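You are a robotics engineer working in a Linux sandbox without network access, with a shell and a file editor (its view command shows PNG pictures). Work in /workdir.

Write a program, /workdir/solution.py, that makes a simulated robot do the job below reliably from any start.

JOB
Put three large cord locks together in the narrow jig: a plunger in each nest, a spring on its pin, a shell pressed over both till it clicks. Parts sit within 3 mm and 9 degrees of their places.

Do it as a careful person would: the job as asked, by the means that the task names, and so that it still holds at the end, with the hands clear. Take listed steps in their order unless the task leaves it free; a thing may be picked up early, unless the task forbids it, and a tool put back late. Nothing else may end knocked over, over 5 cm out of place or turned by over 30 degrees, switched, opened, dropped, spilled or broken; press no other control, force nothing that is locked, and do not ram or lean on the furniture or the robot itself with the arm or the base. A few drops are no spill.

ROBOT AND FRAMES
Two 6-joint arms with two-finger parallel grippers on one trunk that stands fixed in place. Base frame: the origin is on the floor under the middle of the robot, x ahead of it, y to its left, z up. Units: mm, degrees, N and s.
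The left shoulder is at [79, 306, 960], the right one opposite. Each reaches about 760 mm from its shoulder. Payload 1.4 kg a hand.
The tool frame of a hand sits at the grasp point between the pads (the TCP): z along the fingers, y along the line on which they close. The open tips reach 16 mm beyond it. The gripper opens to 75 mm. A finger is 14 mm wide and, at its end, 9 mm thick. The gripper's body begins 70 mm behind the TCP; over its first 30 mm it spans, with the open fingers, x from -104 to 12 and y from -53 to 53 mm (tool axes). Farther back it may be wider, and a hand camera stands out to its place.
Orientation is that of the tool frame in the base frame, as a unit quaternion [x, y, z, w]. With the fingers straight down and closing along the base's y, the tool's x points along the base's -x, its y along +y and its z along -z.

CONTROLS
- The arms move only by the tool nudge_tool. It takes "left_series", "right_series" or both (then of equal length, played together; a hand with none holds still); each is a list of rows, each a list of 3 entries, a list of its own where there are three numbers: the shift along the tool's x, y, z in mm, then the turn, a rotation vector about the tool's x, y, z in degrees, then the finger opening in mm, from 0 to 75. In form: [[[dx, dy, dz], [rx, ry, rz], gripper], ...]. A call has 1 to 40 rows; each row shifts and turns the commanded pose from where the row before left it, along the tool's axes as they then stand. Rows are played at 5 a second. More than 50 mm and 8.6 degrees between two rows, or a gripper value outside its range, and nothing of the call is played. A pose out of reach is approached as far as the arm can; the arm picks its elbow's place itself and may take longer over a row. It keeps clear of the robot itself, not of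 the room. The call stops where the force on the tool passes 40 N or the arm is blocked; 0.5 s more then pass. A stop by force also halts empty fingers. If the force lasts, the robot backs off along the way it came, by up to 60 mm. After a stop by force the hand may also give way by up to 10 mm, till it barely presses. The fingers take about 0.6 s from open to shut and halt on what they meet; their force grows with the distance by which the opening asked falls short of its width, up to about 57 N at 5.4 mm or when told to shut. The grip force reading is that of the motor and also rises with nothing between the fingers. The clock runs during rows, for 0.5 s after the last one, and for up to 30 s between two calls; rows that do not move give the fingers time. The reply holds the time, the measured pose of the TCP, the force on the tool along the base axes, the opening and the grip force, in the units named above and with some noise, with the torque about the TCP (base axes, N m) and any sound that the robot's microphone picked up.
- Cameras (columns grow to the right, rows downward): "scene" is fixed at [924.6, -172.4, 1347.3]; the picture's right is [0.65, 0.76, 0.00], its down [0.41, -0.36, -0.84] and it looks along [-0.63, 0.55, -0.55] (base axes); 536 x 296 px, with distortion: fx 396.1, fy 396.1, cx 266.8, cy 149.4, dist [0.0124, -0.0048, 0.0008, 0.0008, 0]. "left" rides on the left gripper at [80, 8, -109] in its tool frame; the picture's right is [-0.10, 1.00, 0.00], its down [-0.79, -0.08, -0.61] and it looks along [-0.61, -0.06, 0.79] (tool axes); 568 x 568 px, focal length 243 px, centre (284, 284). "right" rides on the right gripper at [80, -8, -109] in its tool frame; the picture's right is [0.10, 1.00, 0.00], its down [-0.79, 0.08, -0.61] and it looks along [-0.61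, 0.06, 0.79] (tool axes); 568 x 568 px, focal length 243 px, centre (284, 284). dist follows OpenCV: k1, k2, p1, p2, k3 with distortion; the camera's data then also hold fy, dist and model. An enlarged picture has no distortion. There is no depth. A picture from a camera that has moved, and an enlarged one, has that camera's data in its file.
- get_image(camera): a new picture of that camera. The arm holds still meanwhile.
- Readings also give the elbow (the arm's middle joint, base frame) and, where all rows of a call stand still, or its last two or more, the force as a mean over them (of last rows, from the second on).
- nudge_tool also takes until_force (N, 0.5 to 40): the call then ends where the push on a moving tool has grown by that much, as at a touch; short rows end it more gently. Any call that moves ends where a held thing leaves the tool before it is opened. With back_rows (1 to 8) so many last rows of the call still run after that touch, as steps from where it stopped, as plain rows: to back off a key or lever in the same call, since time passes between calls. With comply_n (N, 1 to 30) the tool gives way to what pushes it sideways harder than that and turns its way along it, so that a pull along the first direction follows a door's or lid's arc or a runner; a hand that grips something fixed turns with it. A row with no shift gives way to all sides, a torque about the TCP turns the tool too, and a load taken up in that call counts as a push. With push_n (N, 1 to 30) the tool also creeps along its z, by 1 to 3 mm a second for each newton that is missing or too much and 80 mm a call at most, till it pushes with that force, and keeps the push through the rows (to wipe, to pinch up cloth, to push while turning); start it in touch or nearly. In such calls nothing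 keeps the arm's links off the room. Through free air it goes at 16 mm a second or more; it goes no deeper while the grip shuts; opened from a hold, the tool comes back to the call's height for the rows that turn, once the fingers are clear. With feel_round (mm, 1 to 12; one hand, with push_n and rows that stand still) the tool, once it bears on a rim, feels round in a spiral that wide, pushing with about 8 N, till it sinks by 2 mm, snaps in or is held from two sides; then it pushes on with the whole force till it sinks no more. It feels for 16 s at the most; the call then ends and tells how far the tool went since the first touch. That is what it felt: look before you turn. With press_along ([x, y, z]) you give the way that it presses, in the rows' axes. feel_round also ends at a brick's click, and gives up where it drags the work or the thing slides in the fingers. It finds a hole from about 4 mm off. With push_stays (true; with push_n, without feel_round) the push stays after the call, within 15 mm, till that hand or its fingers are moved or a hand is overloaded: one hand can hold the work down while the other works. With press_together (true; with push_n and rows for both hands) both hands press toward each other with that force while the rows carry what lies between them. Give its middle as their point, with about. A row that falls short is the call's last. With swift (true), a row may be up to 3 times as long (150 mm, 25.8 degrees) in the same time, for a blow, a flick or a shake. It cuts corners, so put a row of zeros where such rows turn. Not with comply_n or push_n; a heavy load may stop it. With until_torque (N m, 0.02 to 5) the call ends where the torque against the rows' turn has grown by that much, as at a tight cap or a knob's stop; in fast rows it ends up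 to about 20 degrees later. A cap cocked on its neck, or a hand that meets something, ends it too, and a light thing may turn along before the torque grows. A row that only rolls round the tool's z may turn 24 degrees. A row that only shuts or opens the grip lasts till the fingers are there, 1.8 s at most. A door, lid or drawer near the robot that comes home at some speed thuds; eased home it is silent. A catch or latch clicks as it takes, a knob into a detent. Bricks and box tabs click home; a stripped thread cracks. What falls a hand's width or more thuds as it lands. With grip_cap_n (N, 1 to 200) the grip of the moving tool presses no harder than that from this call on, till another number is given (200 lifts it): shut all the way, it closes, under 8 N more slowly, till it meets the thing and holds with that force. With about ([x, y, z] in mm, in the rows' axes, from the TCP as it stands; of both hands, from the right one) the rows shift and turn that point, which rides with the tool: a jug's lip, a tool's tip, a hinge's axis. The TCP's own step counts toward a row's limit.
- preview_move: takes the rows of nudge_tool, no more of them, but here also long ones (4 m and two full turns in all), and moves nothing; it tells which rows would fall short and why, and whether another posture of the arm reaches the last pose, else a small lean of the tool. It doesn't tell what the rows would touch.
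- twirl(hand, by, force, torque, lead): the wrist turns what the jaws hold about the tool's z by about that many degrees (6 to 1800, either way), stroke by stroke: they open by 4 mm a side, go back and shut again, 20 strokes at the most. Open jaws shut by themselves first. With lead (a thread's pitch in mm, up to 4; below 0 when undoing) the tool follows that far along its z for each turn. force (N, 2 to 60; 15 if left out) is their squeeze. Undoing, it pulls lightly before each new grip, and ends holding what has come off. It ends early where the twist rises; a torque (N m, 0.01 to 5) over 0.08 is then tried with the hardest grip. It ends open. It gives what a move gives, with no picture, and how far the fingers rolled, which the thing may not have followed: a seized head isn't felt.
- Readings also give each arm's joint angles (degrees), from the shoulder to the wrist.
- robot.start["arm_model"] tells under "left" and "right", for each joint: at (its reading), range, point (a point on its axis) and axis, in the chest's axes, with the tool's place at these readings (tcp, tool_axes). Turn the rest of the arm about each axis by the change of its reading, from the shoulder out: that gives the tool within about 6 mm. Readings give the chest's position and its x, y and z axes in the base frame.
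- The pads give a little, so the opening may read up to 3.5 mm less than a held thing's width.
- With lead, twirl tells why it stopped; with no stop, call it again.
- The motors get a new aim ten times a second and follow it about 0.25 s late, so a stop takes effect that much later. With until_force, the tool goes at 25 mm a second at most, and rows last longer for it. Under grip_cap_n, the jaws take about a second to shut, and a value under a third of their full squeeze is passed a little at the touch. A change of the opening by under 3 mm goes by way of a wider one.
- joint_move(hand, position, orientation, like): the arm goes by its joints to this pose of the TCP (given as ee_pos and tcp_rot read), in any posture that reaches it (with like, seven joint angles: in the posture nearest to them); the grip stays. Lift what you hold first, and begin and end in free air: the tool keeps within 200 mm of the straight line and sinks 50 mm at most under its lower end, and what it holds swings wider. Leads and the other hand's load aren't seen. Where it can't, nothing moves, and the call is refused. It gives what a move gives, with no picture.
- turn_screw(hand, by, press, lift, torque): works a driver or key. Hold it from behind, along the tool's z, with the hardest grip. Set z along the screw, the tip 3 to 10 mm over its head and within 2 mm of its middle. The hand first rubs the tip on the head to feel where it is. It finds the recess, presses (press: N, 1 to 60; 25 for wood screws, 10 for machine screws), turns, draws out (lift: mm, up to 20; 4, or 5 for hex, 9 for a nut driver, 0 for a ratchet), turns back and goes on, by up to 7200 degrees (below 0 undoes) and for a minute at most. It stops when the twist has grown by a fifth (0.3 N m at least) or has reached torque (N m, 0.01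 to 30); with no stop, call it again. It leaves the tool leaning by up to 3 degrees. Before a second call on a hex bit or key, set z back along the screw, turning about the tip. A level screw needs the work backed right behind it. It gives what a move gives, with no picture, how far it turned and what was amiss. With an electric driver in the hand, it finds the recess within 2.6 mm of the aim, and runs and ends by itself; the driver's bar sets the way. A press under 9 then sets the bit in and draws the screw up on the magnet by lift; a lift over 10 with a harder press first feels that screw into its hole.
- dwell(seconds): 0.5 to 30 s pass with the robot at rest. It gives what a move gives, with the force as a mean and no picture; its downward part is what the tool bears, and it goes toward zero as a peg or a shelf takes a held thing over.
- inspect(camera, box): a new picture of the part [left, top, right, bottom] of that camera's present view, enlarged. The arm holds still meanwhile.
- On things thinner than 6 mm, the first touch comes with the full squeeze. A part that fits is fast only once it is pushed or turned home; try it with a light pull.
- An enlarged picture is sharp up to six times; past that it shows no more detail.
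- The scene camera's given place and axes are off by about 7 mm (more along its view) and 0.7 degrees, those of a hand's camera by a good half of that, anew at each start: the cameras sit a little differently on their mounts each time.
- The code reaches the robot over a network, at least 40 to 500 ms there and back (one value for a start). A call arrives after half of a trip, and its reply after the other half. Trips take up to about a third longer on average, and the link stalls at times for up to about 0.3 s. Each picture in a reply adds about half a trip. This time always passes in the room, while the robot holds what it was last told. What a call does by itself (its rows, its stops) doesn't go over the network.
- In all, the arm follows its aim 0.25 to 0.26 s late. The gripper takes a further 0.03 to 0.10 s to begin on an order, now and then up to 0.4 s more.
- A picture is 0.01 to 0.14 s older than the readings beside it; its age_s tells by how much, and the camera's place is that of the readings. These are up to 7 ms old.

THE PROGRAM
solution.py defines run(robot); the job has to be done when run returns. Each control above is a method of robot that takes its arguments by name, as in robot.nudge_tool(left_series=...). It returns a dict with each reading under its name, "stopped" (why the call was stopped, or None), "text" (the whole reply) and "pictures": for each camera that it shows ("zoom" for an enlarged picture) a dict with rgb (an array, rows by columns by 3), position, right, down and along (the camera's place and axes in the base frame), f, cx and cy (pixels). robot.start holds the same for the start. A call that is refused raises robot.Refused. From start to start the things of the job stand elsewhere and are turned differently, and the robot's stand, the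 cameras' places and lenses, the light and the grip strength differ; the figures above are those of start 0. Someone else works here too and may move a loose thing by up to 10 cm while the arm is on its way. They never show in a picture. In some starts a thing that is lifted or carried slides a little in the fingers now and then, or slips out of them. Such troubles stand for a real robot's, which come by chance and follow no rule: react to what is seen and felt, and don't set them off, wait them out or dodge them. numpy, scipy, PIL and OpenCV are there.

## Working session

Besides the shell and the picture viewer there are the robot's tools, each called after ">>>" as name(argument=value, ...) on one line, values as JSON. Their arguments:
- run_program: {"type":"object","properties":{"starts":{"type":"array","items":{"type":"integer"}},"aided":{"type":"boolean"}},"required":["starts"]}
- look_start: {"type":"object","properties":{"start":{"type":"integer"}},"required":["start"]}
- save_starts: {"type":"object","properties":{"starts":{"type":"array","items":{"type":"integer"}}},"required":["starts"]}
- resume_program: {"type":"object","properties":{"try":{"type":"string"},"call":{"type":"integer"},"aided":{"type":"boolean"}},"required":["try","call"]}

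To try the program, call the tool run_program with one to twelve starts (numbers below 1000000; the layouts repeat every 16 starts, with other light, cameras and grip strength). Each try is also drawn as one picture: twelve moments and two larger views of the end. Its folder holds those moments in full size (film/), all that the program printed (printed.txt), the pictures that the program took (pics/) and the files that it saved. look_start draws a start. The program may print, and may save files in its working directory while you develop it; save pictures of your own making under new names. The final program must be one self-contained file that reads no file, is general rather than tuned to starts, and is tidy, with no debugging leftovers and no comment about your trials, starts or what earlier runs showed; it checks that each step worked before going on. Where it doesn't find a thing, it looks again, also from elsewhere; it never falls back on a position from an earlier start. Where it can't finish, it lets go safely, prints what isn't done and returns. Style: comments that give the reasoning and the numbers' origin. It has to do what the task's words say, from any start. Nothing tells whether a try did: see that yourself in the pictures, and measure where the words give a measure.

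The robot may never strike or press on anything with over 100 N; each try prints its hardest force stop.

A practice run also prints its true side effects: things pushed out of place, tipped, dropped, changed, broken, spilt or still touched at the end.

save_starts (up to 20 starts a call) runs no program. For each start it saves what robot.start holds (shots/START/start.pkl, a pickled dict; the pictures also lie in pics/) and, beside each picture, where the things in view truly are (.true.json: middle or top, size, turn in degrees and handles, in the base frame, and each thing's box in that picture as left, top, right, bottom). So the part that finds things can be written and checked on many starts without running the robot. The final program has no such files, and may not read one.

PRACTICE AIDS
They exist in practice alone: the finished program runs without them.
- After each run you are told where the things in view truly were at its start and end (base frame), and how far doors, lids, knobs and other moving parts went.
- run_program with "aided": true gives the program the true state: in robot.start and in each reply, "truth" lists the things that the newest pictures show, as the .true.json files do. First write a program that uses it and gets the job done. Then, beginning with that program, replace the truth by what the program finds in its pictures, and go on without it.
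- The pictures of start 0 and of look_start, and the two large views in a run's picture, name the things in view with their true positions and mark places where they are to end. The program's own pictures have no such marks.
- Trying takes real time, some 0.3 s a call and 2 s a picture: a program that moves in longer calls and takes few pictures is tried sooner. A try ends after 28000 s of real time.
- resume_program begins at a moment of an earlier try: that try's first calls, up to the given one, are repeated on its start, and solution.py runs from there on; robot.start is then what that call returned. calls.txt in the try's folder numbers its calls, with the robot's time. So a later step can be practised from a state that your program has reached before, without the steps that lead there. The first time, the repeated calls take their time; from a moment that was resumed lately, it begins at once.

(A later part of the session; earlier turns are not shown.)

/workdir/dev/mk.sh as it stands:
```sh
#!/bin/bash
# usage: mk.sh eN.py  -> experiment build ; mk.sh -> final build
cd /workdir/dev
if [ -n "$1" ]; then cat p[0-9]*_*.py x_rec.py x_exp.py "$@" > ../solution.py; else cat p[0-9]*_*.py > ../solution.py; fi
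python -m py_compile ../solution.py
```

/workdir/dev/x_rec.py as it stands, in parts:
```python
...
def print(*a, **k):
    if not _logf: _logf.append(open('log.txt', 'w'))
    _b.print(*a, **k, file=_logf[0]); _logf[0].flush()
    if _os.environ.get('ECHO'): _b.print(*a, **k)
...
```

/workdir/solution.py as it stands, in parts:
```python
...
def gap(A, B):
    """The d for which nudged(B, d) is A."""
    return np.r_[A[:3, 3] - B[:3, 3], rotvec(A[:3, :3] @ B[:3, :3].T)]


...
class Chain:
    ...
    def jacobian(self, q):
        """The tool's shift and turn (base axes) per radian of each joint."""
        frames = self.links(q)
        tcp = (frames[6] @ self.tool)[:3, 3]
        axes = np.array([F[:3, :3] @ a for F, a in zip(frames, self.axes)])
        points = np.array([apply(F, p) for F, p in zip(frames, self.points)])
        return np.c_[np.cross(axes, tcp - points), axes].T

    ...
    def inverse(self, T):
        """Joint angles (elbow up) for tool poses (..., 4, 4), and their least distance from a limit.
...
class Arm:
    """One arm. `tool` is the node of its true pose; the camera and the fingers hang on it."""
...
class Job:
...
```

```bash
cd /workdir/dev; cat p91_*.py p92_*.py e8.py x_rec.py x_exp.py
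```

```text
# ----------------------------------------------------------------------------
# The robot's picture of its work place. All poses are reckoned from the jig's.
# ----------------------------------------------------------------------------
class Unfinished(Exception):
    """The job cannot go on."""


class Mishap(Exception):
    """A step has not worked: look again and try anew."""


class Bench:
    def __init__(self, robot):
        self.arms = [Arm(robot, hand) for hand in ('left', 'right')]
        self.scene = Camera(robot, 'scene', Node(View(robot.start['pictures']['scene']).read))
        self.blockers = [Node(np.eye(4), block(*b)) for b in (CROSS_BAR, MAST)]
        self.blockers += [n for arm in self.arms for n in (arm.body, arm.limbs)]
        for camera in (self.scene, *(arm.camera for arm in self.arms)):
            camera.blockers = camera.whole.blockers = self.blockers
        self.jig = self.board = self.leaflet = None
        self.parts = []

    def survey(self):
        for arm in self.arms:
            arm.calibrate()
            arm.follow(joint_line(arm.chain, arm.q, PARKED[arm.hand], 35))
        whole = self.scene.look()
        if not self.find_jig(self.scene, whole):
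            raise Unfinished('the jig was not found')
        self.blockers += [Node(self.jig.T, block(*SIDEBOARD)), Node(self.jig.T @ NEXT_LEAFLET, LEAFLET)]
        self.anchor()
        support, self.leaflet = find_leaflet(whole, self.jig.T)
        print('leaflet', round(support, 2), showgap(inv(self.jig.T) @ self.leaflet.T, np.eye(4)))
        self.blockers.append(self.leaflet)
        self.search(lambda: all(len(self.loose(kind)) >= 3 for kind in KINDS), 4)

    def find_jig(self, camera, whole):
        """The brown board stands out best. The jig is about 138 mm behind it."""
        green, brown, _ = colours(whole.rgb)
        for guess in slab_guesses(whole, brown, green, TABLE + BOARD_TOP, (110, 64), 3):
            view, found = camera.look(guess[:3, 3] + TABLE * Z, 170), []
            for turn in HALF_TURN:
                board = on_level(shift(0, 0, TABLE) @ guess @ pose(turn), BOARD)
                support = slide_fit([view], board, 30, 8)
                jig = on_level(board.T @ shift(0, 138, 0), JIG_PLAIN)
                found.append((support + slide_fit([view], jig, 45, 10, [board]), board, jig))
            support, self.board, self.jig = max(found, key=lambda f: f[0])
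            if support > 1.3:
                return True
        return False

    def anchor(self):
        """Settle the scene camera, the jig and the board together; from then on they are given."""
        cam, jig, board = self.scene.node, self.jig, self.board
        cam.reset(cam.local, spread(8, 0.8))
        jig.shape = JIG
        views = [self.scene.look(T[:3, 3], 70) for T in (jig.T, board.T)]
        pairs = [(v, b) for v in views for b in (board, jig)]
        fit(pairs, blurs=(4, 3, 2, 1))
        jig.reset(jig.local, None)
        fit(pairs, blurs=(2, 1))
        for node in (cam, board):
            node.reset(node.local, None)

    # --- What is where ------------------------------------------------------
    @property
    def things(self):
        return [self.jig, self.board, *self.parts]

    def loose(self, kind):
        return [p for p in self.parts if p.kind is kind and p.nest is None]

    def seated(self, kind, nest):
        return next((p for p in self.parts if p.kind is kind and p.nest == nest), None)

    def seat(self, kind, nest):
        """Where a part belongs: the spring and the shell go by the plunger, which has a little play."""
        plunger = None if kind is PLUNGER else self.seated(PLUNGER, nest)
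        if plunger:
            return plunger.T @ shift(0, 0, kind.seat - PLUNGER.seat)
        return self.jig.T @ shift((nest - 1) * NEST_PITCH, 0, kind.seat)

    def levels(self, point, margin):
        """The heights of the surfaces that lie within a margin of being under a point."""
        found, covered = [], False
        for thing, half, top in ((self.board, (110, 64), BOARD_TOP), (self.jig, (105, 26), NEST_FLOOR)):
            beyond = (np.abs(apply(inv(thing.T), point)[:2]) - half).max()
            found += [TABLE + top] * bool(beyond < margin)
            covered |= beyond < -margin
        return found + [TABLE] * (not covered)

    def allowed(self, points):
        """Where on the table a part of this job may lie."""
        return ((outside(prism(self.jig.T, *WORK, (0, 99)), points) < 0)
                & (outside(leaflet_prism(self.leaflet.T, 8), points * [1, 1, 0] + TABLE * Z) > 0))

    def space(self, without=(), nest=None):
        """The obstacles. Fingertips may come as close to the parts in `nest` as to the jig."""
        J, B = self.jig.T, self.board.T
        parts = [p for p in self.parts if p not in without]
        floors = [prism(J, *MAT, (0, 0)), prism(B, (-110, 110), (-64, 64), (0, BOARD_TOP)),
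                  prism(J, (-105, 105), (-26, 26), (0, NEST_FLOOR)), prism(J, (-128, 128), (-12, 12), (0, 6))]
        floors += [prism(J, (x - 19.7, x + 19.7), (-7.2, 7.2), (0, NEST_RIM)) for x in NEST_PITCH * np.arange(-1, 2)]
        floors += [prism_round(p) for p in parts if nest is not None and p.nest == nest]
        others = [prism_round(p) for p in parts if nest is None or p.nest != nest]
        others += [prism(B, *holder) for holder in BOARD_HOLDERS]
        # What was not measured closely gets a margin.
        others += [leaflet_prism(self.leaflet.T, 12), leaflet_prism(J @ NEXT_LEAFLET, 12), prism(J, *SIDEBOARD, 15),
                   prism(J, *NEXT_PLACE, 5), prism(np.eye(4), *CROSS_BAR, 10)]
        return Space(floors, others)

    def spots(self, step, inset):
        return apply(self.jig.T, grid(*[np.arange(low + inset, high - inset, step) for low, high in WORK], [1.0]))

    def free_spots(self):
        """A dozen places on the mat, well apart, where a part can be set down in the scene camera's sight."""
        spots = self.spots(15, 50)
        room = self.space().gaps(spots)[:, 1:].min(1)
        seen = self.scene.whole.inside(self.scene.whole.project(spots), 12) & ~hidden(
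            spots, self.scene.node.T[:3, 3], [self.jig, self.board, *self.blockers[:2], *self.blockers[6:]])
        merit = np.minimum(room, 90) - 30 * ~seen - 0.05 * np.linalg.norm(spots - self.jig.T[:3, 3], axis=1)
        spots, merit = spots[room > 33], merit[room > 33]
        return [spots[k] - Z for k in peaks(spots, merit, 70, 12)]

    # --- Looking ------------------------------------------------------------
    def travel(self, arm, q, held=None):
        """Go to joint readings, with the other arm out of the way."""
        for other in self.arms:
            if other is not arm and np.abs(other.q - PARKED[other.hand]).max() > 5 * DEG:
                self.drive(other, PARKED[other.hand])
        self.drive(arm, q, held)

    def drive(self, arm, q, held=None):
        path = route(arm, q, self.space(), held)
        if path is None:
            raise Mishap('no clear way')
        if arm.follow(path) or norm(gap(arm.chain.forward(q), arm.read)[:3]) > 20:
            raise Mishap('the arm did not get there: ' + arm.heard)

    def vantage(self, target, arms, merit=lambda eye: 0.0):
        """Bring a hand's camera to where it looks down on a point past its fingers, and fix its pose."""
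        options, space = [], self.space()
        for arm in arms:
            toward = heading(arm.chain.points[0] - target)
            views = grid([230, 290, 370, 470, 580], [28, 40, 52], [-70, -45, -20, 0, 20, 45, 70])
            tools = []
            for far, slant, side in views:
                R = rot(Z * (toward + side * DEG)) @ rot(Y * slant * DEG)
                tool = R @ rot(X * np.pi) @ rot(Y * 12 * DEG)
                tools.append(pose(tool, target + far * R[:, 2] - tool @ arm.given_mount[:3, 3]))
            q, room = arm.chain.inverse(np.array(tools))
            clear = np.minimum(space.hand(np.array(tools), hand_balls(60), 40).min(0), space.links(arm.chain, q))
            for k in np.nonzero((room > 6 * DEG) & (q[:, 2] > 40 * DEG) & (clear > 35))[0]:
                eye = apply(tools[k], arm.given_mount[:3, 3])
                options.append((merit(eye) - views[k] @ [1 / 300, 0, 0] - abs(views[k, 2]) / 400
                                - 0.2 * (not arm.error.places), arm, q[k]))
        if not options:
            raise Mishap('no place to look from')
        _, arm, q = max(options, key=lambda o: o[0])
        self.travel(arm, q)
        self.fix(arm)
        return arm

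    def fix(self, arm):
        """Find the hand's true pose from a whole picture of the jig and the board."""
        view = arm.look()
        restore = remember([arm.tool])
        # Before the first fix the readings may be 6 degrees off, later under 2.
        support = register(view, arm.tool, [self.jig, self.board], 2 if arm.error.places else 7, self.parts,
                           1 if arm.error.places else 3)
        print('  fix', arm.hand, round(support, 2), showgap(arm.tool.T, arm.tool.prior))
        if support < 0.72:
            restore()
        arm.sync(arm.read)
        return support >= 0.72

    def introduce(self, arm):
        """An arm does no fine work before its readings have been checked against the jig."""
        for x in (0, 80, -80):
            if not arm.error.places:
                self.vantage(apply(self.jig.T, [x, -70, 0]), [arm])
        if not arm.error.places:
            raise Mishap('the hand did not find the jig')

    def note(self, view):
        found = find_parts(view, self.allowed, self.levels, self.parts, [self.jig, self.board])
        for p in found:
            print('  found', p.kind.name, apply(inv(self.jig.T), p.T[:3, 3]).round(1), p.T[:3, 3].round(), 'up', p.T[2, :3].round(1), np.round(p.share, 2))
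        self.parts += found

    def search(self, enough, tries):
        """Look for loose parts with the scene camera, then with the hands where that one cannot see."""
        spots = self.spots(10, 0)
        spots = spots[self.allowed(spots)]
        spots[:, 2] = [self.levels(s, 0)[0] + 4 for s in spots]

        def shown(view):
            return view.inside(view.project(spots)) & ~view.blocked(spots, self.things)

        seen = shown(self.scene.whole)
        self.note(self.scene.scan(np.r_[spots[seen], spots[seen] + 30 * Z], 3.0))
        # A spring is easily missed against the jig and the board, and most parts lie near them.
        nearness = np.exp(-(np.linalg.norm(spots - apply(self.jig.T, [0, -60, 0]), axis=1) / 220) ** 2)
        chance = nearness * np.where(seen, 0.04 + 0.2 * (self.space().gaps(spots)[:, 1:3].min(1) < 20), 1)
        close = np.linalg.norm(spots[:, None] - spots[None, ::3], axis=2) < 100
        for _ in range(tries):
            if enough():
                return
            k = (chance @ close).argmax()
            near = close[:, k]
            try:
                arm = self.vantage(spots[::3][k], self.arms, lambda eye: 3 * np.average(
                    ~hidden(spots[near], eye, [*self.things, self.leaflet]), weights=chance[near]))
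                if not arm.error.places:
                    self.introduce(arm)
                    continue
                whole = arm.camera.whole
                view = arm.camera.scan(spots[near & whole.inside(whole.project(spots))], 3.2)
                self.note(view)
                chance[shown(view)] *= 0.15
            except Mishap as trouble:
                print('  search:', trouble)
            chance[near] *= 0.4


# ----------------------------------------------------------------------------
# Taking and placing.
# ----------------------------------------------------------------------------
def miss(goal, actual, point=(0, 0, 0)):
    """How far a point (mm) and the turn (degrees) are off, in the goal's axes."""
    D = inv(goal) @ actual
    return np.r_[apply(D, point) - point, rotvec(D[:3, :3]) / DEG]


def nearest_twin(kind, T, like):
    twins = T @ kind.twins
    return twins[(twins[:, :3, :3] * like[:3, :3]).sum((1, 2)).argmax()]


# Where a part pauses on its way down: mm over its place, and how far its lower end may be off there
# (x, y, z in mm, then degrees). The limits are about half of what the chamfers take up.
STAGES = {
    PLUNGER: [(10.0, (1.0, 0.7, 1.3, 2.0, 2.5, 2.0))],
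    SPRING: [(12.3, (0.6, 0.6, 1.2, 4.0, 5.0, 180))],
    SHELL: [(26.0, (2.0, 0.6, 1.3, 2.0, 3.0, 2.0)), (17.0, (1.0, 0.6, 1.3, 2.0, 2.5, 1.5))],
}


class Job:
    def __init__(self, robot):
        self.bench = Bench(robot)
        self.arm = self.held = None

    def watch(self, bodies, seek=2.0):
        """Look with the hand's camera and the scene camera, and fit the hand and these bodies anew."""
        bench, arm = self.bench, self.arm
        middle = np.mean([apply(arm.tool.T, FINGER_TIP * Z)] + [b.T[:3, 3] for b in bodies], 0)
        own, scene = arm.look(middle, 45), bench.scene.look(middle, 40)
        for body in bodies:
            if body is self.held:
                # It may slide and turn between the pads, but hardly any other way.
                body.loosen([0.4, 0.03, 0.4], [0.1, 1.5, 0.1])
            else:
                body.loosen([0.15, 0.15, 0.03], 0.5)
        sights = [(own, bench.jig, seek), (own, bench.board, seek), (scene, arm.body, seek)]
        sights += [(view, body, seek) for body in bodies for view in (scene, own)]
        result = observe(sights, bench.things)
        print('    watch', self.bench.scene.robot.n, ' '.join('-' if r is None else f'{r:.2f}' for r in result), '| tool', showgap(arm.tool.T, arm.tool.prior),
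              *[f'| {b.kind.name} {showgap(b.local, b.prior)}' for b in bodies])
        shot(self.bench.scene.robot.n, [own, scene], [bench.jig, bench.board, arm.body, *bodies])
        return {body: max(r or 0 for r in result[3 + 2 * k:5 + 2 * k]) for k, body in enumerate(bodies)}

    def settle(self, goal, error, limits, bodies, tries=6):
        """Move to goal(), look and correct, till error() is within the limits."""
        arm = self.arm
        for k in range(tries):
            far = norm(gap(goal(), arm.tool.T)[:3])
            if arm.go(goal(), 5) if far > 4 else arm.trim(goal()):
                raise Mishap('the hand was stopped: ' + arm.heard)
            seen = self.watch(bodies)
            print('   miss', error().round(1), 'was', round(far, 1), 'F', arm.reply[arm.hand + '_ft_force'])
            if min(seen.values()) == 0:
                raise Mishap('a part is not where it should be')
            # The joints' slack is of the order of the limits, so these widen a little with each try.
            if (np.abs(error()) < np.array(limits) * (1 + 0.12 * k)).all():
                return
        raise Mishap('the hand did not settle')

    def confirm(self, part):
        """Identify a part anew, from close by and from two sides. Returns it, or None if it is not there."""
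        bench, arm = self.bench, self.arm
        bench.fix(arm)
        own, scene = arm.look(part.T[:3, 3], 55), bench.scene.look(part.T[:3, 3], 40)
        bench.parts.remove(part)
        observe([(own, bench.jig, 2), (own, bench.board, 2), (scene, arm.body, 3)], bench.things)
        arm.sync(arm.read)
        kinds = [SPRING] if part.kind is SPRING else [PLUNGER, SHELL]
        found = identify([own, scene], own.project(part.T[:3, 3]), kinds, bench.levels, bench.things)
        if found is None:
            shot(bench.scene.robot.n, [own, scene], [bench.jig, bench.board, arm.body, part])
            bench.note(own)
            return None
        bench.parts.append(found)
        observe([(own, found, 0), (scene, found, 0)], bench.things)
        print('  confirm', bench.scene.robot.n, found.kind.name, found.share, showgap(nearest_twin(found.kind, found.T, part.T), part.T))
        shot(bench.scene.robot.n, [own, scene], [bench.jig, bench.board, arm.body, found])
        return found

    def grasp_pose(self, move):
        costs, tools = grasp_costs(move.arm, move.part.kind, move.part.T, self.bench.space(without=[move.part]),
                                   self.bench.scene.node.T[:3, 3])
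        return costs[move.key], tools[move.key]

    def pick(self, move):
        """Take the part. Returns False if it turns out to lie otherwise than the plan has it."""
        bench, arm, part, kind = self.bench, move.arm, move.part, move.part.kind
        self.arm, width = arm, grasps(kind)[1][move.key]
        bench.introduce(arm)
        cost, tool = self.grasp_pose(move)
        lowest = apply(tool, finger_shape(width).corners)[:, 2].min()
        over = apply(part.T, kind.shape.corners)[:, 2].max() - lowest
        arm.opening = width + 12
        bench.travel(arm, arm.joints(shift(0, 0, over + 22) @ tool))
        move.part = self.confirm(part)
        if move.part is None or move.part.kind is not kind:
            return False
        change = miss(part.T, nearest_twin(kind, move.part.T, part.T))
        part, (now, tool) = move.part, self.grasp_pose(move)
        if norm(change[:3]) > 8 or norm(change[3:]) > 15 or not now < cost + 2:
            return False
        key, space = inv(part.T) @ tool, bench.space(without=[part])
        play = max(p for p in (PLAY, 4.5, 6.0)
                   if p == PLAY or space.hand(tool[None], hand_balls(width, p))[1, 0] > 4)
        arm.opening = width + 2 * play
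        slack = 1.0 if kind is SPRING else 1.5
        for height, limits in ((over + 3, (2.5, play - 2, 2.5, 4, 5, 4)), (0, (slack, 1.3, slack, 3, 4, 3))):
            def goal():
                return shift(0, 0, height) @ part.T @ key
            self.settle(goal, lambda: miss(goal(), arm.tool.T, 12 * Z), limits, [part])
        before = inv(arm.tool.T) @ part.T
        arm.grip(width - kind.squeeze, 3)
        print('  grip', arm.width, arm.reply[arm.hand + '_grip_force'])
        if not width - kind.squeeze + 0.8 < arm.width < width + 1.5:
            raise Mishap('the grip is not as wide as the part')
        # The pads centre the part and square it up.
        axis = key[:3, 1]
        held = pose(swing(before[:3, :3] @ axis, Y) @ before[:3, :3], before[:3, 3] * [1, 0, 1])
        part.parent, self.held = arm.tool, part
        part.reset(held, spread([1.0, 0.2, 1.0], [1.0, 3.0, 1.0]))
        if arm.go(shift(0, 0, over + 12) @ arm.tool.T, 6):
            raise Mishap('the lift was stopped: ' + arm.heard)
        if not self.watch([part], 3)[part]:
            raise Mishap('the part is not in the hand')
        return True

    def place(self, target, nest):
        """Bring the held part down on a free spot (nest is None) or into its place, and let go."""
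        bench, arm, part, kind = self.bench, self.arm, self.held, self.held.kind
        below = [p for p in bench.parts if nest is not None and p.nest == nest]
        stages = STAGES[kind] if nest is not None else [(4.0, (6, 6, 1.5, 2.5, 2.5, 180))]
        twin = inv(target) @ self.best_twin(target, nest)

        def seat():
            return (target if nest is None else bench.seat(kind, nest)) @ twin

        def goal():
            return shift(0, 0, height) @ seat() @ inv(part.local)

        def error():
            # In level axes, at the part's lower end.
            level = pose(seat()[:3, :3] @ twin[:3, :3].T if nest is not None else None, seat()[:3, 3] + height * Z)
            return miss(level, part.T @ inv(seat()) @ shift(0, 0, -height) @ level, -kind.height(seat()[:3, :3]) * Z)

        height = stages[0][0] + 14
        bench.travel(arm, arm.joints(goal()), part)
        bench.fix(arm)
        self.watch([*below, part], 4)
        for height, limits in stages:
            self.settle(goal, error, limits, [*below, part])
        if nest is not None and kind is SHELL:
            self.press(nest, below)
        else:
            height = kind.drop - 0.5 if nest is not None else -0.5
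            self.settle(goal, error, (2.5, 2.5, 2.0, 9, 9, 180), [*below, part], 2)
        self.let_go()
        part.nest = nest
        self.watch([*below, part], 3)
        if nest is not None:
            print('  seated', miss(bench.seat(kind, nest), nearest_twin(kind, part.T, bench.seat(kind, nest))).round(1))

    def best_twin(self, target, nest):
        """Of the target's twins, the one that the hand reaches best with the part as it holds it."""
        kind, key = self.held.kind, self.key
        space = self.bench.space(without=[self.held], nest=nest)
        raised = shift(0, 0, kind.drop if nest is not None else 0)
        costs, tools = grasp_costs(self.arm, kind, raised @ target, space, self.bench.scene.node.T[:3, 3])
        return nearest_twin(kind, target, tools[key] @ self.held.local)

    def press(self, nest, below):
        arm = self.arm
        arm.grip(0, 3)
        for k in range(14):
            stopped = arm.play([shift(0, 0, -1.25 * (i + 1)) @ arm.aim for i in range(2)])
            self.watch([below[0], self.held])
            print('   press', k, miss(below[0].T, nearest_twin(SHELL, self.held.T, below[0].T)).round(1), arm.reply[arm.hand + '_ft_force'], arm.heard.split('\n')[0][:150], [l for l in arm.heard.split('\n') if 'ound' in l or 'lick' in l])
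            if stopped or 'lick' in arm.heard:
                break

    def let_go(self):
        arm, part = self.arm, self.held
        arm.grip(arm.width + 10, 3)
        T = part.T
        part.parent, self.held = None, None
        part.reset(T, spread([1, 1, 2], 3))
        lowest = apply(arm.tool.T, finger_shape(arm.width).corners)[:, 2].min()
        arm.go(shift(0, 0, apply(T, part.shape.corners)[:, 2].max() - lowest + 14) @ arm.tool.T, 6)

    def step(self, kind, nest):
        bench = self.bench
        for _ in range(8):
            if not bench.loose(kind):
                bench.search(lambda: bench.loose(kind), 6)
            t0 = _time.process_time()
            move = Planner(bench, kind, nest).first_transfer(bench.loose(kind))
            if move is None:
                raise Unfinished(f'no way was found to bring a {kind.name} to nest {nest + 1}')
            print(f'{kind.name} {nest}: t={bench.scene.robot.t:.0f} call {bench.scene.robot.n} {move.arm.hand} cost {move.cost:.1f} final {move.final} from', move.part.T[:3, 3].round(), 'axis', grasps(kind)[0][move.key][:3, 1], 'along', grasps(kind)[0][move.key][:3, 2], f'cpu {_time.process_time() - t0:.1f}')
            self.key = move.key
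            if self.pick(move):
                self.place(move.target, nest if move.final else None)
                if move.final:
                    return


def run(robot,old=None):
    R=Rec(robot,old); job=Job(R)
    try:
        job.bench.survey()
        for kind in KINDS: job.step(kind,0)
    except (Mishap,Unfinished) as e: print('END',repr(e))
    except Exception: print(_tb.format_exc())


# ---- development only: record and replay -----------------------------------
import pickle as _pk, os as _os, time as _time, traceback as _tb
class Rec:
    """Records all calls. With `old`, the first `upto` replies come from that log."""
    def __init__(s, robot, old=None, upto=None):
        s.r = robot; s.n = 0; s.old = []; s.live = robot is not None
        if old:
            f = open(old, 'rb'); s.start = _pk.load(f)
            try:
                while upto is None or len(s.old) < upto: s.old.append(_pk.load(f))
            except EOFError: pass
        else: s.start = robot.start
        s.Refused = robot.Refused if robot is not None else type('Refused', (Exception,), {})
        if s.live: s.f = open('rec.pkl', 'wb'); _pk.dump(dict(s.start), s.f)
        s.t = 0
    def __getattr__(s, name):
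        def call(**k):
            if s.n < len(s.old):
                nm, ko, r = s.old[s.n]
                if nm != name or k.get('camera') != ko.get('camera') or set(k) != set(ko): raise SystemExit(f'replay diverged at {s.n + 1}: {name} {list(k)} {k.get("camera")} vs {nm} {list(ko)} {ko.get("camera")}')
                k = ko
            elif not s.live: raise SystemExit('end of log')
            else: r = dict(getattr(s.r, name)(**k))
            s.n += 1; s.t = r.get('time', s.t); s.last = (name, k, r)
            if s.live: _pk.dump((name, k, r), s.f); s.f.flush()
            return r
        return call
def showgap(A, B):
    d = gap(A, B); return f'{d[:3].round(1)} {(d[3:] / DEG).round(1)}'
def draw(view, bodies, up=1, gamma=0.7, step=5, crop=None):
    im = (255 * (view.rgb / 255.) ** gamma).astype(np.uint8); im = cv2.resize(im, None, fx=up, fy=up, interpolation=cv2.INTER_CUBIC)
    for b in bodies:
        p = b.shape.probe(view, b, bodies, 4, step)
        if not p.n: continue
        s = p.pull(np.zeros(p.n), 1.0)[1]
        for (u, v), k in zip(getattr(p, 'marks', p.uv), np.resize(s, len(getattr(p, 'marks', p.uv)))):
            cv2.circle(im, (int(round(((u + .5) * up - .5) * 8)), int(round(((v + .5) * up - .5) * 8))), 6, (255, 255, 0) if k > .5 else (255, 0, 0), -1, cv2.LINE_AA, 3)
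    if crop is not None: im = im[crop[1] * up:crop[3] * up, crop[0] * up:crop[2] * up]
    return im
np.set_printoptions(precision=2, suppress=True, linewidth=220)
import builtins as _b
_logf = []
def print(*a, **k):
    if not _logf: _logf.append(open('log.txt', 'w'))
    _b.print(*a, **k, file=_logf[0]); _logf[0].flush()
    if _os.environ.get('ECHO'): _b.print(*a, **k)
def shot(n, views, bodies):
    ims = [draw(v, bodies, step=6) for v in views]; h = max(i.shape[0] for i in ims)
    ims = [cv2.resize(i[:, 120:416] if i.shape[0] < 400 else i, (h, h), interpolation=cv2.INTER_CUBIC) for i in ims]
    im = np.hstack(ims); cv2.putText(im, str(n), (4, 22), 0, .8, (255, 0, 255), 2)
    cv2.imwrite(f'w{n:04d}.jpg', im[..., ::-1])
def down(yaw,tilt=0,side=0):
    c,s=np.cos(yaw*DEG),np.sin(yaw*DEG)
    x=np.array([c,s,0]); z=np.array([0,0,-1.]); y=np.cross(z,x)
    return np.c_[x,y,z]@rot([0,tilt*DEG,0])@rot([side*DEG,0,0])
def jgo(a,T,**k):
    q=a.joints(T); n=int(max(abs(q-a.q).max()/DEG/6,norm(gap(T,a.tool.T)[:3])/35))+1
    s=a.follow([a.q+(q-a.q)*(i+1)/n for i in range(n)],**k)
    if s: print('STOP',s)
def up(a,z=830):
    T=a.tool.T.copy()
    if T[2,3]<z-5: T[2,3]=z; a.go(T,20,rest=0)
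def over(a,T,z=830):
    up(a,z); H=T.copy(); H[2,3]=max(z,T[2,3]); jgo(a,H,rest=0); a.go(T,15)
def calibrate(a,R):
    v0=View(R.start['pictures'][a.hand],a.camera.node); f0=Node(np.eye(4),finger_shape(R.start[a.hand+'_width']),parent=a.tool)
    a.camera.node.reset(a.given_mount,spread(4,.5))
    p=fit([(v0,f0)],blurs=(6,4,2,1),step=3,seek=10)
    a.opening=14.; a.grip(14,4); v=a.look(apply(a.tool.T,[0,0,0]),36); f=Node(np.eye(4),finger_shape(a.width),parent=a.tool); v.blockers=[]
    p=fit([(v,f),(v0,f0)],blurs=(4,2,1,1),step=3,seek=3); print(a.hand,'mount',showgap(a.camera.node.local,a.given_mount),[round(x.support(),2) for x in p],np.sqrt(np.diag(a.camera.node.cov))*[1,1,1,57,57,57])
    a.camera.node.reset(a.camera.node.local,None); a.tool.reset(a.tool.prior,a.tool.prior_cov)
def save(name,views,bodies):
    cv2.imwrite(name+'.png',np.hstack([draw(v,bodies) for v in views])[...,::-1])
```

```bash
cd /workdir/dev; python - <<'E'
s=open('p92_job.py').read()
s=s.replace("""        return {body: max(r or 0 for r in result[3 + 2 * k:5 + 2 * k]) for k, body in enumerate(bodies)}""",
"""        return {body: max((r for r in result[3 + 2 * k:5 + 2 * k] if r is not None), default=None)
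                for k, body in enumerate(bodies)}""")
s=s.replace("if min(seen.values()) == 0:","if 0 in seen.values():")
s=s.replace("""            if stopped or 'lick' in arm.heard:
                break
""","""            if stopped or 'lick' in arm.heard:
                print(arm.heard)
                break
""")
open('p92_job.py','w').write(s)
E
./mk.sh e8.py
```

```text
(no output)
```

>>> run_program(starts=[0,1])

```text
start 0: the program ran to its end; ended at 156 s after 109 calls; force stops 0; side effects: big spring0 is still touched; picture: runs/015_start0/film.png
truly, at the start (base frame, mm): large lock plunger middle [222.0, 362.0, 752.0], turned -124.0 degrees; large lock plunger middle [480.0, 336.0, 761.0], turned -63.0 degrees; large lock plunger middle [681.0, 369.0, 752.0], turned 119.0 degrees; large lock shell middle [612.0, 408.0, 754.0], turned -77.0 degrees; large lock shell middle [380.0, 417.0, 754.0], turned 70.0 degrees; large lock shell middle [412.0, 207.0, 754.0], turned 105.0 degrees; lock parts board middle [462.0, 328.0, 756.0], turned 0.0 degrees; leaflet middle [455.0, 608.0, 873.0], turned -2.0 degrees; buckle socket half middle [113.0, 328.0, 746.0], turned 2.0 degrees; buckle prong half middle [115.0, 234.0, 746.0], turned -8.0 degrees
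truly, at the end (base frame, mm): large lock plunger middle [222.0, 362.0, 752.0], turned -124.0 degrees; large lock spring middle [397.0, 464.0, 795.0], turned 154.0 degrees; large lock plunger middle [394.0, 465.0, 770.0], turned 0.0 degrees; large lock spring middle [453.0, 229.0, 748.0], turned 167.0 degrees; large lock plunger middle [681.0, 369.0, 752.0], turned 119.0 degrees; large lock spring middle [431.0, 408.0, 748.0], turned 160.0 degrees; large lock shell middle [612.0, 408.0, 754.0], turned -77.0 degrees; large lock shell middle [380.0, 417.0, 754.0], turned 70.0 degrees; large lock shell middle [412.0, 207.0, 754.0], turned 105.0 degrees; leaflet middle [455.0, 608.0, 873.0], turned -2.0 degrees; lock parts board middle [462.0, 328.0, 756.0], turned 0.0 degrees; buckle socket half middle [113.0, 328.0, 746.0], turned 2.0 degrees; buckle prong half middle [115.0, 234.0, 746.0], turned -8.0 degrees

start 1: the program ran to its end; ended at 144 s after 103 calls; force stops 0; side effects: big spring2 is still touched; picture: runs/015_start1/film.png
truly, at the start (base frame, mm): large lock plunger middle [492.0, -93.0, 752.0], turned -177.0 degrees; large lock plunger middle [439.0, -82.0, 752.0], turned -28.0 degrees; large lock plunger middle [609.0, 57.0, 752.0], turned 172.0 degrees; large lock spring middle [418.0, 117.0, 757.0], turned 120.0 degrees; large lock shell middle [391.0, -56.0, 754.0], turned 95.0 degrees; large lock shell middle [516.0, 138.0, 754.0], turned 145.0 degrees; large lock shell middle [489.0, 38.0, 763.0], turned 27.0 degrees; buckle prong half middle [176.0, 226.0, 746.0], turned -53.0 degrees; buckle socket half middle [241.0, 294.0, 746.0], turned -43.0 degrees; lock parts board middle [488.0, 47.0, 756.0],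 turned -45.0 degrees; buckle socket half middle [176.0, 359.0, 746.0], turned -37.0 degrees
truly, at the end (base frame, mm): large lock plunger middle [492.0, -93.0, 752.0], turned -177.0 degrees; large lock plunger middle [537.0, 192.0, 770.0], turned -45.0 degrees; large lock spring middle [681.0, 99.0, 748.0], turned -80.0 degrees; large lock plunger middle [609.0, 57.0, 752.0], turned 172.0 degrees; large lock spring middle [538.0, 193.0, 796.0], turned 117.0 degrees; large lock shell middle [391.0, -56.0, 754.0], turned 95.0 degrees; large lock shell middle [516.0, 138.0, 754.0], turned 145.0 degrees; large lock shell middle [489.0, 38.0, 763.0], turned 27.0 degrees; lock parts board middle [488.0, 47.0, 756.0], turned -45.0 degrees; leaflet middle [743.0, 285.0, 873.0], turned -60.0 degrees; buckle socket half middle [241.0, 294.0, 746.0], turned -43.0 degrees; buckle prong half middle [176.0, 226.0, 746.0], turned -53.0 degrees; buckle socket half middle [176.0, 359.0, 746.0], turned -37.0 degrees
```

```bash
cd /workdir; cut -c1-200 runs/015_start0/log.txt | tail -42; echo ======; cut -c1-200 runs/015_start1/log.txt | tail -62; cat dev/ws.py
```

```text
    watch 48 0.92 0.97 0.68 0.97 0.93 | tool [-0.9  0.6 -0.3] [-0.1  0.1  0.2] | plunger [-0.2 -0.   0.4] [-0.1 -0.3 -0.1]
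   miss [ 1.   0.3  0.3 -0.5 -0.3  0.3] was 11.7 F [-1.0, -0.6, 1.7]
    watch 51 0.92 0.97 0.63 0.96 0.85 | tool [-0.6  0.1 -0.6] [-0.1  0.1  0.1] | plunger [ 0.2 -0.   0.2] [-0.  2.  0.]
   miss [2.6 2.7 1.8 0.1 1.4 0.2] was 1.0 F [0.5, 0.5, -2.4]
    watch 54 0.91 0.97 0.65 0.98 0.92 | tool [-0.2 -0.9 -0.5] [-0.1  0.1 -0.1] | plunger [-0.3 -0.  -0. ] [ 0.  -1.6 -0. ]
   miss [ 2.1  0.9  1.4 -0.  -1.7 -0.1] was 4.6 F [4.5, 1.1, -1.8]
    watch 57 0.91 0.97 0.63 0.97 0.93 | tool [-0.4  1.6  0.5] [-0.  -0.1  0.2] | plunger [-0.1  0.  -0. ] [-0.  -0.3 -0. ]
   miss [-0.1  0.1 -0.3 -0.4 -0.6 -0.1] was 2.0 F [-5.1, -2.4, 1.9]
    watch 60 0.88 0.94 0.60 0.91 0.99 | tool [-0.8 -0.1 -0. ] [-0.1  0.   0. ] | plunger [-0.1 -0.  -0. ] [ 0.   0.  -0.1]
   miss [-0.3  0.3  0.8 -0.3  0.1  0.1] was 10.2 F [-5.1, -1.9, 1.7]
    watch 64 0.92 0.97 0.00 0.97 0.98 | tool [-1.2  1.  -0.7] [-0.1  0.2  0.2] | plunger [ 0.   0.1 -0.2] [-0.2 -0.6  0.3]
  seated [ 0.2  0.3 -0.2 -0.5 -0.5  0.3]
spring 0: t=101 call 64 left cost 0.0 final True from [506. 181. 748.] axis [0. 1. 0.] along [ 0.31  0.   -0.95] cpu 0.7
  fix left 0.88 [ 0.1 -2.2  0. ] [ 0.2 -0.3  0.2]
  confirm 68 spring (np.float64(0.9967813620457572), np.float64(0.9983190338882416)) [0.2 0.  0.3] [ 0.  -0.1  3. ]
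    watch 71 - - 0.67 1.00 1.00 | tool [ 0.4 -0.6 -0.1] [-0.   0.1 -0. ] | spring [-0.1  0.1  0. ] [ 0.1 -0.  -0.6]
   miss [-3.   1.4 -1.3 -0.   0.1 -0.5] was 17.3 F [0.0, -0.2, 2.1]
    watch 74 - - 0.63 1.00 1.00 | tool [ 0.1  1.8 -0.9] [0.1 0.1 0.1] | spring [ 0.1 -0.2  0.2] [ 0.  -0.  -0.4]
   miss [-0.4  1.4 -0.2 -0.1  0.1 -0.9] was 3.6 F [7.3, -1.9, -2.0]
    watch 77 - - 0.68 1.00 1.00 | tool [0.9 0.5 0.6] [0.  0.  0.1] | spring [-0.1  0.  -0. ] [-0.1 -0.3 -0.2]
   miss [-1.8  1.5 -0.9  0.  -0.1 -0.3] was 11.2 F [-0.5, -0.7, 2.2]
    watch 80 - - 0.63 1.00 1.00 | tool [0.1 0.4 0. ] [0.  0.1 0. ] | spring [-0. -0.  0.] [-0.2 -0.4  0.4]
   miss [0.5 1.5 0.3 0.  0.6 0.1] was 2.5 F [1.1, 0.4, 1.2]
    watch 83 - - 0.66 1.00 1.00 | tool [-0.5  0.2 -0.9] [0.  0.2 0. ] | spring [ 0.1 -0.1  0.1] [-0.2 -0.1 -1. ]
   miss [-0.2  0.8  0.3 -0.4  0.2 -0.7] was 1.6 F [7.3, -1.0, -2.2]
  grip 4.2 19.9
    watch 87 - - 0.76 - 1.00 | tool [-0.4 -1.1 -0.8] [-0.   0.1 -0.1] | spring [-0.8 -0.  -0.1] [ 0.1 -4.1 -0. ]
  fix left 0.93 [ 0.4  1.7 -0.4] [-0.   0.   0.1]
    watch 91 0.91 0.91 0.65 1.00 0.94 - 1.00 | tool [ 0.1 -0.5 -0.7] [-0.1 -0.2  0.1] | plunger [-0.2 -0.1  0.1] [-0.1  0.2 -0.2] | spring [ 0.1 -0.   0.1] [ 0.1 -0.5 -0. ]
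    watch 94 0.91 0.91 0.62 0.99 0.91 - 0.89 | tool [0.1 0.4 0.8] [-0.  -0.2  0.1] | plunger [-0. -0.  0.] [-0.1  0.1 -0. ] | spring [0.1 0.  0. ] [-0.1  0.8  0. ]
   miss [-2.2 -0.1  0.1 -0.7  0.1  0.1] was 13.8 F [0.2, -0.3, 2.9]
    watch 97 0.90 0.91 0.67 0.99 0.92 - 0.84 | tool [ 0.4 -1.4 -0.7] [-0.   0.  -0.1] | plunger [-0.1  0.   0. ] [-0.1 -0.1 -0. ] | spring [0.1 0.  0.1] [-0.1  0.5  0. ]
   miss [-0.7  1.2  0.8 -0.5 -0.3 -0.1] was 2.2 F [5.1, 1.4, -1.8]
    watch 100 0.89 0.90 0.65 0.99 0.93 - 0.92 | tool [0.3 0.1 0.3] [ 0.  -0.1 -0. ] | plunger [ 0. -0. -0.] [-0. -0. -0.] | spring [0.  0.  0.1] [-0.1  0.7  0.1]
   miss [ 0.3  1.4 -0.9 -0.6 -0.9  0. ] was 1.9 F [-2.2, -1.6, 0.8]
    watch 103 0.90 0.91 0.67 0.99 0.96 - 0.77 | tool [-0.2 -0.4 -0.7] [-0.   0.1  0. ] | plunger [ 0. -0. -0.] [ 0.1  0.  -0. ] | spring [ 0.2  0.  -0.1] [-0.1  1.3  0. ]
   miss [-0.9  0.   0.9 -0.9 -0.6 -0. ] was 1.9 F [5.2, 1.7, -1.9]
    watch 106 0.90 0.90 0.70 0.98 0.93 0.94 0.89 | tool [ 0.1 -0.4 -0.2] [-0.  0. -0.] | plunger [-0.  0. -0.] [-0.  0.  0.] | spring [-0.5 -0.   1.1] [-0.1  1.9  0.1]
   miss [-1.9  0.4  0.3 -1.7 -1.3 -0.2] was 1.6 F [6.1, 3.2, -1.7]
    watch 109 0.91 0.92 0.71 0.99 0.94 0.98 0.81 | tool [-0.  -0.1 -0.3] [0. 0. 0.] | plunger [-0. -0. -0.] [ 0.1  0.1 -0. ] | spring [-0.4 -0.   0.4] [ 0.   0.2 -0. ]
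   miss [-2.7  0.9  1.1  0.2 -0.1  0.3] was 2.9 F [5.6, 3.2, -1.9]
END Mishap('the hand did not settle')
======
leaflet 0.9 [ 10.3 215.4  -0. ] [  0.   -0.  -14.1]
  found shell [   7.8 -143.5   23. ] [489.  42. 763.] up [-0.1  0.   1. ] [0.98]
  found shell [-43.7 -53.2  14. ] [516. 142. 754.] up [ 0.1 -0.   1. ] [0.95]
  found shell [   4.9 -280.7   14.1] [391. -54. 754.] up [0.1 0.  1. ] [0.99]
  found plunger [ 102.  -235.    11.4] [492. -89. 751.] up [ 0. -0.  1.] [0.92]
  found plunger [  57.2 -265.    11.4] [439. -79. 751.] up [0. 0. 1.] [0.93]
  found plunger [ 78.8 -44.4  11.4] [609.  62. 751.] up [0. 0. 1.] [0.96]
  found spring [100.9  36.7   8.4] [682. 104. 748.] up [0. 0. 1.] [0.97]
  found spring [ -45.6 -125.2   17.4] [464.  92. 757.] up [-0.  0.  1.] [0.97]
  found spring [ -98.9 -138.4   17.4] [417. 121. 757.] up [-0.  0.  1.] [0.96]
  found spring [59.5 -3.4 19.4] [624. 105. 759.] up [0. 1. 0.] [0.76]
plunger 0: t=11 call 25 left cost 0.3 final True from [439. -79. 751.] axis [0. 1. 0.] along [ 0.54  0.   -0.84] cpu 0.3
  fix left 0.96 [-2.4  8.1  0.7] [1.  1.4 1.2]
  fix left 0.97 [-2.6  1.4 -2.9] [ 0.2  0.2 -0.1]
  confirm 31 plunger (0.9697860628542678, 0.9870763838447726) [0.1 0.1 0.8] [ 0.2 -0.  -0.7]
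    watch 34 - 0.98 0.74 0.98 0.95 | tool [-0.2 -1.   1. ] [-0.  -0.2  0. ] | plunger [ 0.  -0.   0.1] [ 0.   0.3 -0.2]
   miss [-2.2 -0.2 -0.1 -0.4 -0.7 -0.2] was 14.7 F [-1.0, -0.2, 2.8]
    watch 37 - 0.98 0.64 0.95 0.78 | tool [1.  0.5 0.1] [ 0.1 -0.1  0.1] | plunger [-0.1  0.   0. ] [-0.1  0.1 -0.1]
   miss [-1.4  0.   1.  -0.7 -0.3 -0.2] was 18.1 F [-1.4, 2.0, 2.7]
  grip 5.5 24.4
    watch 41 - 0.98 0.87 1.00 0.78 | tool [-1.1 -0.7 -1.6] [ 0.1  0.1 -0.1] | plunger [-0.1 -0.  -0.4] [ 0.2  0.3 -0.2]
  fix left 0.94 [ 1.3  2.2 -1.3] [-0.3  0.3  0. ]
    watch 45 0.94 0.90 0.00 0.92 0.92 | tool [ 0.3  0.1 -0.9] [-0.2  0.2 -0.1] | plunger [-0.6 -0.1  0.8] [-0.1  0.2 -0. ]
    watch 48 0.93 0.90 0.00 0.97 0.00 | tool [0.1 3.2 0.1] [0.  0.1 0.3] | plunger [-0.  -0.   1.2] [-0.   0.4  0. ]
   miss [-1.2  1.7 -2.3 -0.2  0.7  0.2] was 10.9 F [0.4, 0.6, 2.8]
    watch 51 0.95 0.90 0.00 0.98 0.92 | tool [-1.2 -1.6 -1.2] [ 0.   0.2 -0.2] | plunger [-0.7 -0.1  0.2] [-0.1  0.3 -0. ]
   miss [-0.5  1.6 -0.3  0.1  0.6  0.3] was 3.0 F [6.6, -1.1, -2.0]
    watch 54 0.96 0.90 0.00 0.96 0.93 | tool [ 0.2  2.1 -0.8] [0.1 0.  0.2] | plunger [-0.1 -0.   0.1] [-0.1 -0.2 -0. ]
   miss [-0.7  0.5 -1.   0.2 -0.   0.2] was 1.5 F [5.7, -1.2, -2.3]
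    watch 57 0.95 0.88 0.00 0.91 0.94 | tool [-0.3 -1.   0.9] [-0.1 -0.  -0.1] | plunger [-0.2 -0.  -0.1] [-0.  -0.9 -0. ]
   miss [-0.   0.3  1.2  0.1 -1.1  0.2] was 9.5 F [-1.7, 0.0, 2.0]
    watch 61 0.94 0.93 0.00 0.92 0.99 | tool [-0.5  0.9 -1. ] [0.  0.3 0. ] | plunger [ 0.3 -0.2 -0.3] [-0.   1.2 -0.2]
  seated [ 0.   0.2 -0.1 -0.7 -0.2 -0.1]
spring 0: t=94 call 61 left cost 0.0 final True from [417. 121. 757.] axis [0. 1. 0.] along [ 0.31  0.   -0.95] cpu 0.6
  fix left 0.95 [ 0.7 -0.   2.2] [-0.1 -0.4 -0.2]
  confirm 65 spring (np.float64(1.0), np.float64(0.9462823948881781)) [ 0.3  0.1 -0. ] [ 0.  -0.  -4.7]
    watch 68 - 0.89 0.00 0.98 1.00 | tool [1.3 1.9 0.7] [ 0.1 -0.1  0.1] | spring [-0.   0.1 -0. ] [0.1 0.1 3.5]
   miss [-1.   5.9 -3.3  0.3 -0.2  3.8] was 21.5 F [-0.1, 0.0, 2.0]
    watch 71 - 0.89 0.00 0.92 1.00 | tool [-0.1  0.8 -1.1] [-0.   0.1  0.1] | spring [-0.1  0.  -0. ] [0.1 0.1 1.2]
   miss [ 0.2  2.8 -1.5 -0.4 -0.3  1.2] was 6.9 F [5.2, -1.4, -2.3]
    watch 74 - 0.89 0.00 0.98 1.00 | tool [1.  0.2 0.8] [-0.1 -0.1  0. ] | spring [-0.  0. -0.] [-0.   0.1  0.8]
   miss [-1.7  2.6 -2.2 -0.1 -0.2  0.8] was 12.4 F [0.1, 0.3, 2.7]
    watch 77 - 0.91 0.00 0.98 1.00 | tool [-0.6 -1.1  0.1] [-0.  -0.  -0.1] | spring [ 0. -0. -0.] [-0.1  0.1 -0.1]
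   miss [-0.5  1.   0.2 -0.3 -0.3 -0. ] was 3.7 F [0.4, -0.1, 2.3]
  grip 4.1 24.7
    watch 81 - 0.89 0.00 - 0.98 | tool [ 0.1  0.9 -0.8] [-0.   0.1  0.1] | spring [-3.  -0.1 -2.1] [ 0.3 -1.4 -0.1]
  fix left 0.95 [2.1 2.  0.2] [-0.1  0.   0.2]
    watch 85 0.87 0.84 0.00 0.96 0.79 - 0.87 | tool [-0.1  0.2 -0.4] [-0.1  0.2  0.1] | plunger [-0.  -0.1  0. ] [ 0.1  0.1 -0.2] | spring [0.5 0.  0.2] [-0.1  1.6  0. ]
    watch 88 0.85 0.83 0.00 0.98 0.84 - 0.74 | tool [ 0.2 -0.1 -0. ] [-0.   0.1  0.1] | plunger [-0.  -0.1 -0.1] [ 0.1  0.1 -0.1] | spring [ 0.1  0.  -0.2] [-0.2  2.3  0.1]
   miss [ 0.6  0.2 -0.4 -1.9 -1.2  0.4] was 15.8 F [-9.0, 1.2, 0.8]
    watch 91 0.84 0.82 0.00 0.95 0.90 - 0.78 | tool [ 0.5 -1.8 -0. ] [ 0.  -0.2 -0.2] | plunger [0. 0. 0.] [-0.   0.1  0.1] | spring [-0.3 -0.  -0.5] [ 0.1  1.7 -0. ]
   miss [-2.4  1.3  0.5 -1.6 -0.6 -0.2] was 1.1 F [-9.9, 0.5, 0.1]
    watch 94 0.82 0.78 0.00 0.93 0.91 - 0.79 | tool [-0.2 -0.6  0.1] [ 0.1 -0.  -0.1] | plunger [-0. -0.  0.] [ 0.1 -0.  -0.1] | spring [-0.3 -0.  -0.2] [ 0.1 -0.8 -0. ]
   miss [-2.7  1.4 -0.5  0.9  0.4 -0.2] was 3.4 F [-10.5, 1.0, 0.2]
    watch 97 0.83 0.86 0.67 0.94 0.89 - 0.69 | tool [-0.7  1.  -2. ] [ 0.1 -0.   0.1] | plunger [-0.1 -0.2 -0. ] [ 0.2 -0.1 -0.3] | spring [0.4 0.  0.5] [-0.1 -0.6  0. ]
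   miss [-1.2  2.1 -3.8  1.1  0.7  0.2] was 2.8 F [5.7, -0.6, -2.1]
    watch 100 0.84 0.85 0.69 0.95 0.88 - 0.69 | tool [-0.2  0.3 -0.6] [ 0.  -0.1  0.1] | plunger [-0.1  0.   0. ] [-0.  -0.1  0.1] | spring [0.3 0.  0.2] [-0.1  0.8  0. ]
   miss [-0.5  0.1 -2.1 -0.8  0.1 -0.1] was 4.4 F [9.5, -0.7, -1.5]
    watch 103 0.86 0.83 0.71 0.94 0.88 - 0.00 | tool [ 0.3 -1.7  1.2] [ 0.  -0.4 -0.2] | plunger [-0.   0.1  0. ] [-0.1  0.  -0. ] | spring [0. 0. 0.] [0. 0. 0.]
   miss [-1.1 -0.   0.5 -0.7 -0.  -0. ] was 2.1 F [-4.6, 0.6, 1.4]
END Mishap('a part is not where it should be')
import sys,glob,cv2,numpy as np
run=glob.glob(f'/workdir/runs/{sys.argv[1]}*')[0]; fs=sorted(glob.glob(run+'/w*.jpg'))
want=[int(x) for x in sys.argv[2:]]
if len(want)==1 and want[0]<0: fs=fs[want[0]:]
else: fs=[f for f in fs if int(f[-8:-4]) in want]
ims=[cv2.resize(cv2.imread(f),(760,380),interpolation=cv2.INTER_AREA) for f in fs]
if len(ims)%2: ims.append(ims[0]*0)
cv2.imwrite('/workdir/pics/m.png',np.vstack([np.hstack(ims[i:i+2]) for i in range(0,len(ims),2)]))
```

```bash
cd /workdir/dev; cat env.py; cat > t40.py <<'E'
# replay a run, logging aims, readings, torques and fitted tool poses
import sys,os,pickle,glob
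src=open('/workdir/solution.py').read()
os.makedirs('/tmp/rp',exist_ok=True); os.chdir('/tmp/rp')
G={'__name__':'x'}; exec(compile(src,'sol','exec'),G); globals().update({k:v for k,v in G.items() if k not in('print',)})
G['shot']=lambda *a:None
L=[]
oplay=Arm.play
def play(s,aims,**o):
    q0=s.q.copy(); r=oplay(s,aims,**o)
    L.append(('play',s.hand,s.chain.inverse(np.array(aims))[0],q0,s.q.copy(),np.r_[s.reply[s.hand+'_ft_force'],np.array(s.reply[s.hand+'_ft_torque'])*1000],s.chain.jacobian(s.q),s.reply.get(s.hand+'_mean force'),s.robot.n)); return r
Arm.play=play
ow=Job.watch
def watch(s,b,seek=2.0):
    r=ow(s,b,seek); a=s.arm
    L.append(('watch',a.hand,a.q.copy(),gap(a.tool.T,a.read),a.tool.cov.copy(),a.chain.jacobian(a.q),a.robot.n)); return r
Job.watch=watch
run=glob.glob(f'/workdir/runs/{sys.argv[1]}*')[0]
try: G['run'](None,run+'/rec.pkl')
except SystemExit as e: print(e)
pickle.dump(L,open(f'/workdir/dev/mv_{sys.argv[1]}.pkl','wb'))
E
export OMP_NUM_THREADS=1; (timeout 500 python t40.py 015_start0 & timeout 500 python t40.py 015_start1; wait); timeout 300 python t40.py 014; ls mv_*
```

```text
import glob as _g
for _f in sorted(_g.glob('/workdir/dev/p[0-9]*_*.py'))+['/workdir/dev/tools.py']:
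    exec(compile(open(_f).read(),_f,'exec'))
end of log
mv_014.pkl
mv_015_start0.pkl
mv_015_start1.pkl
```

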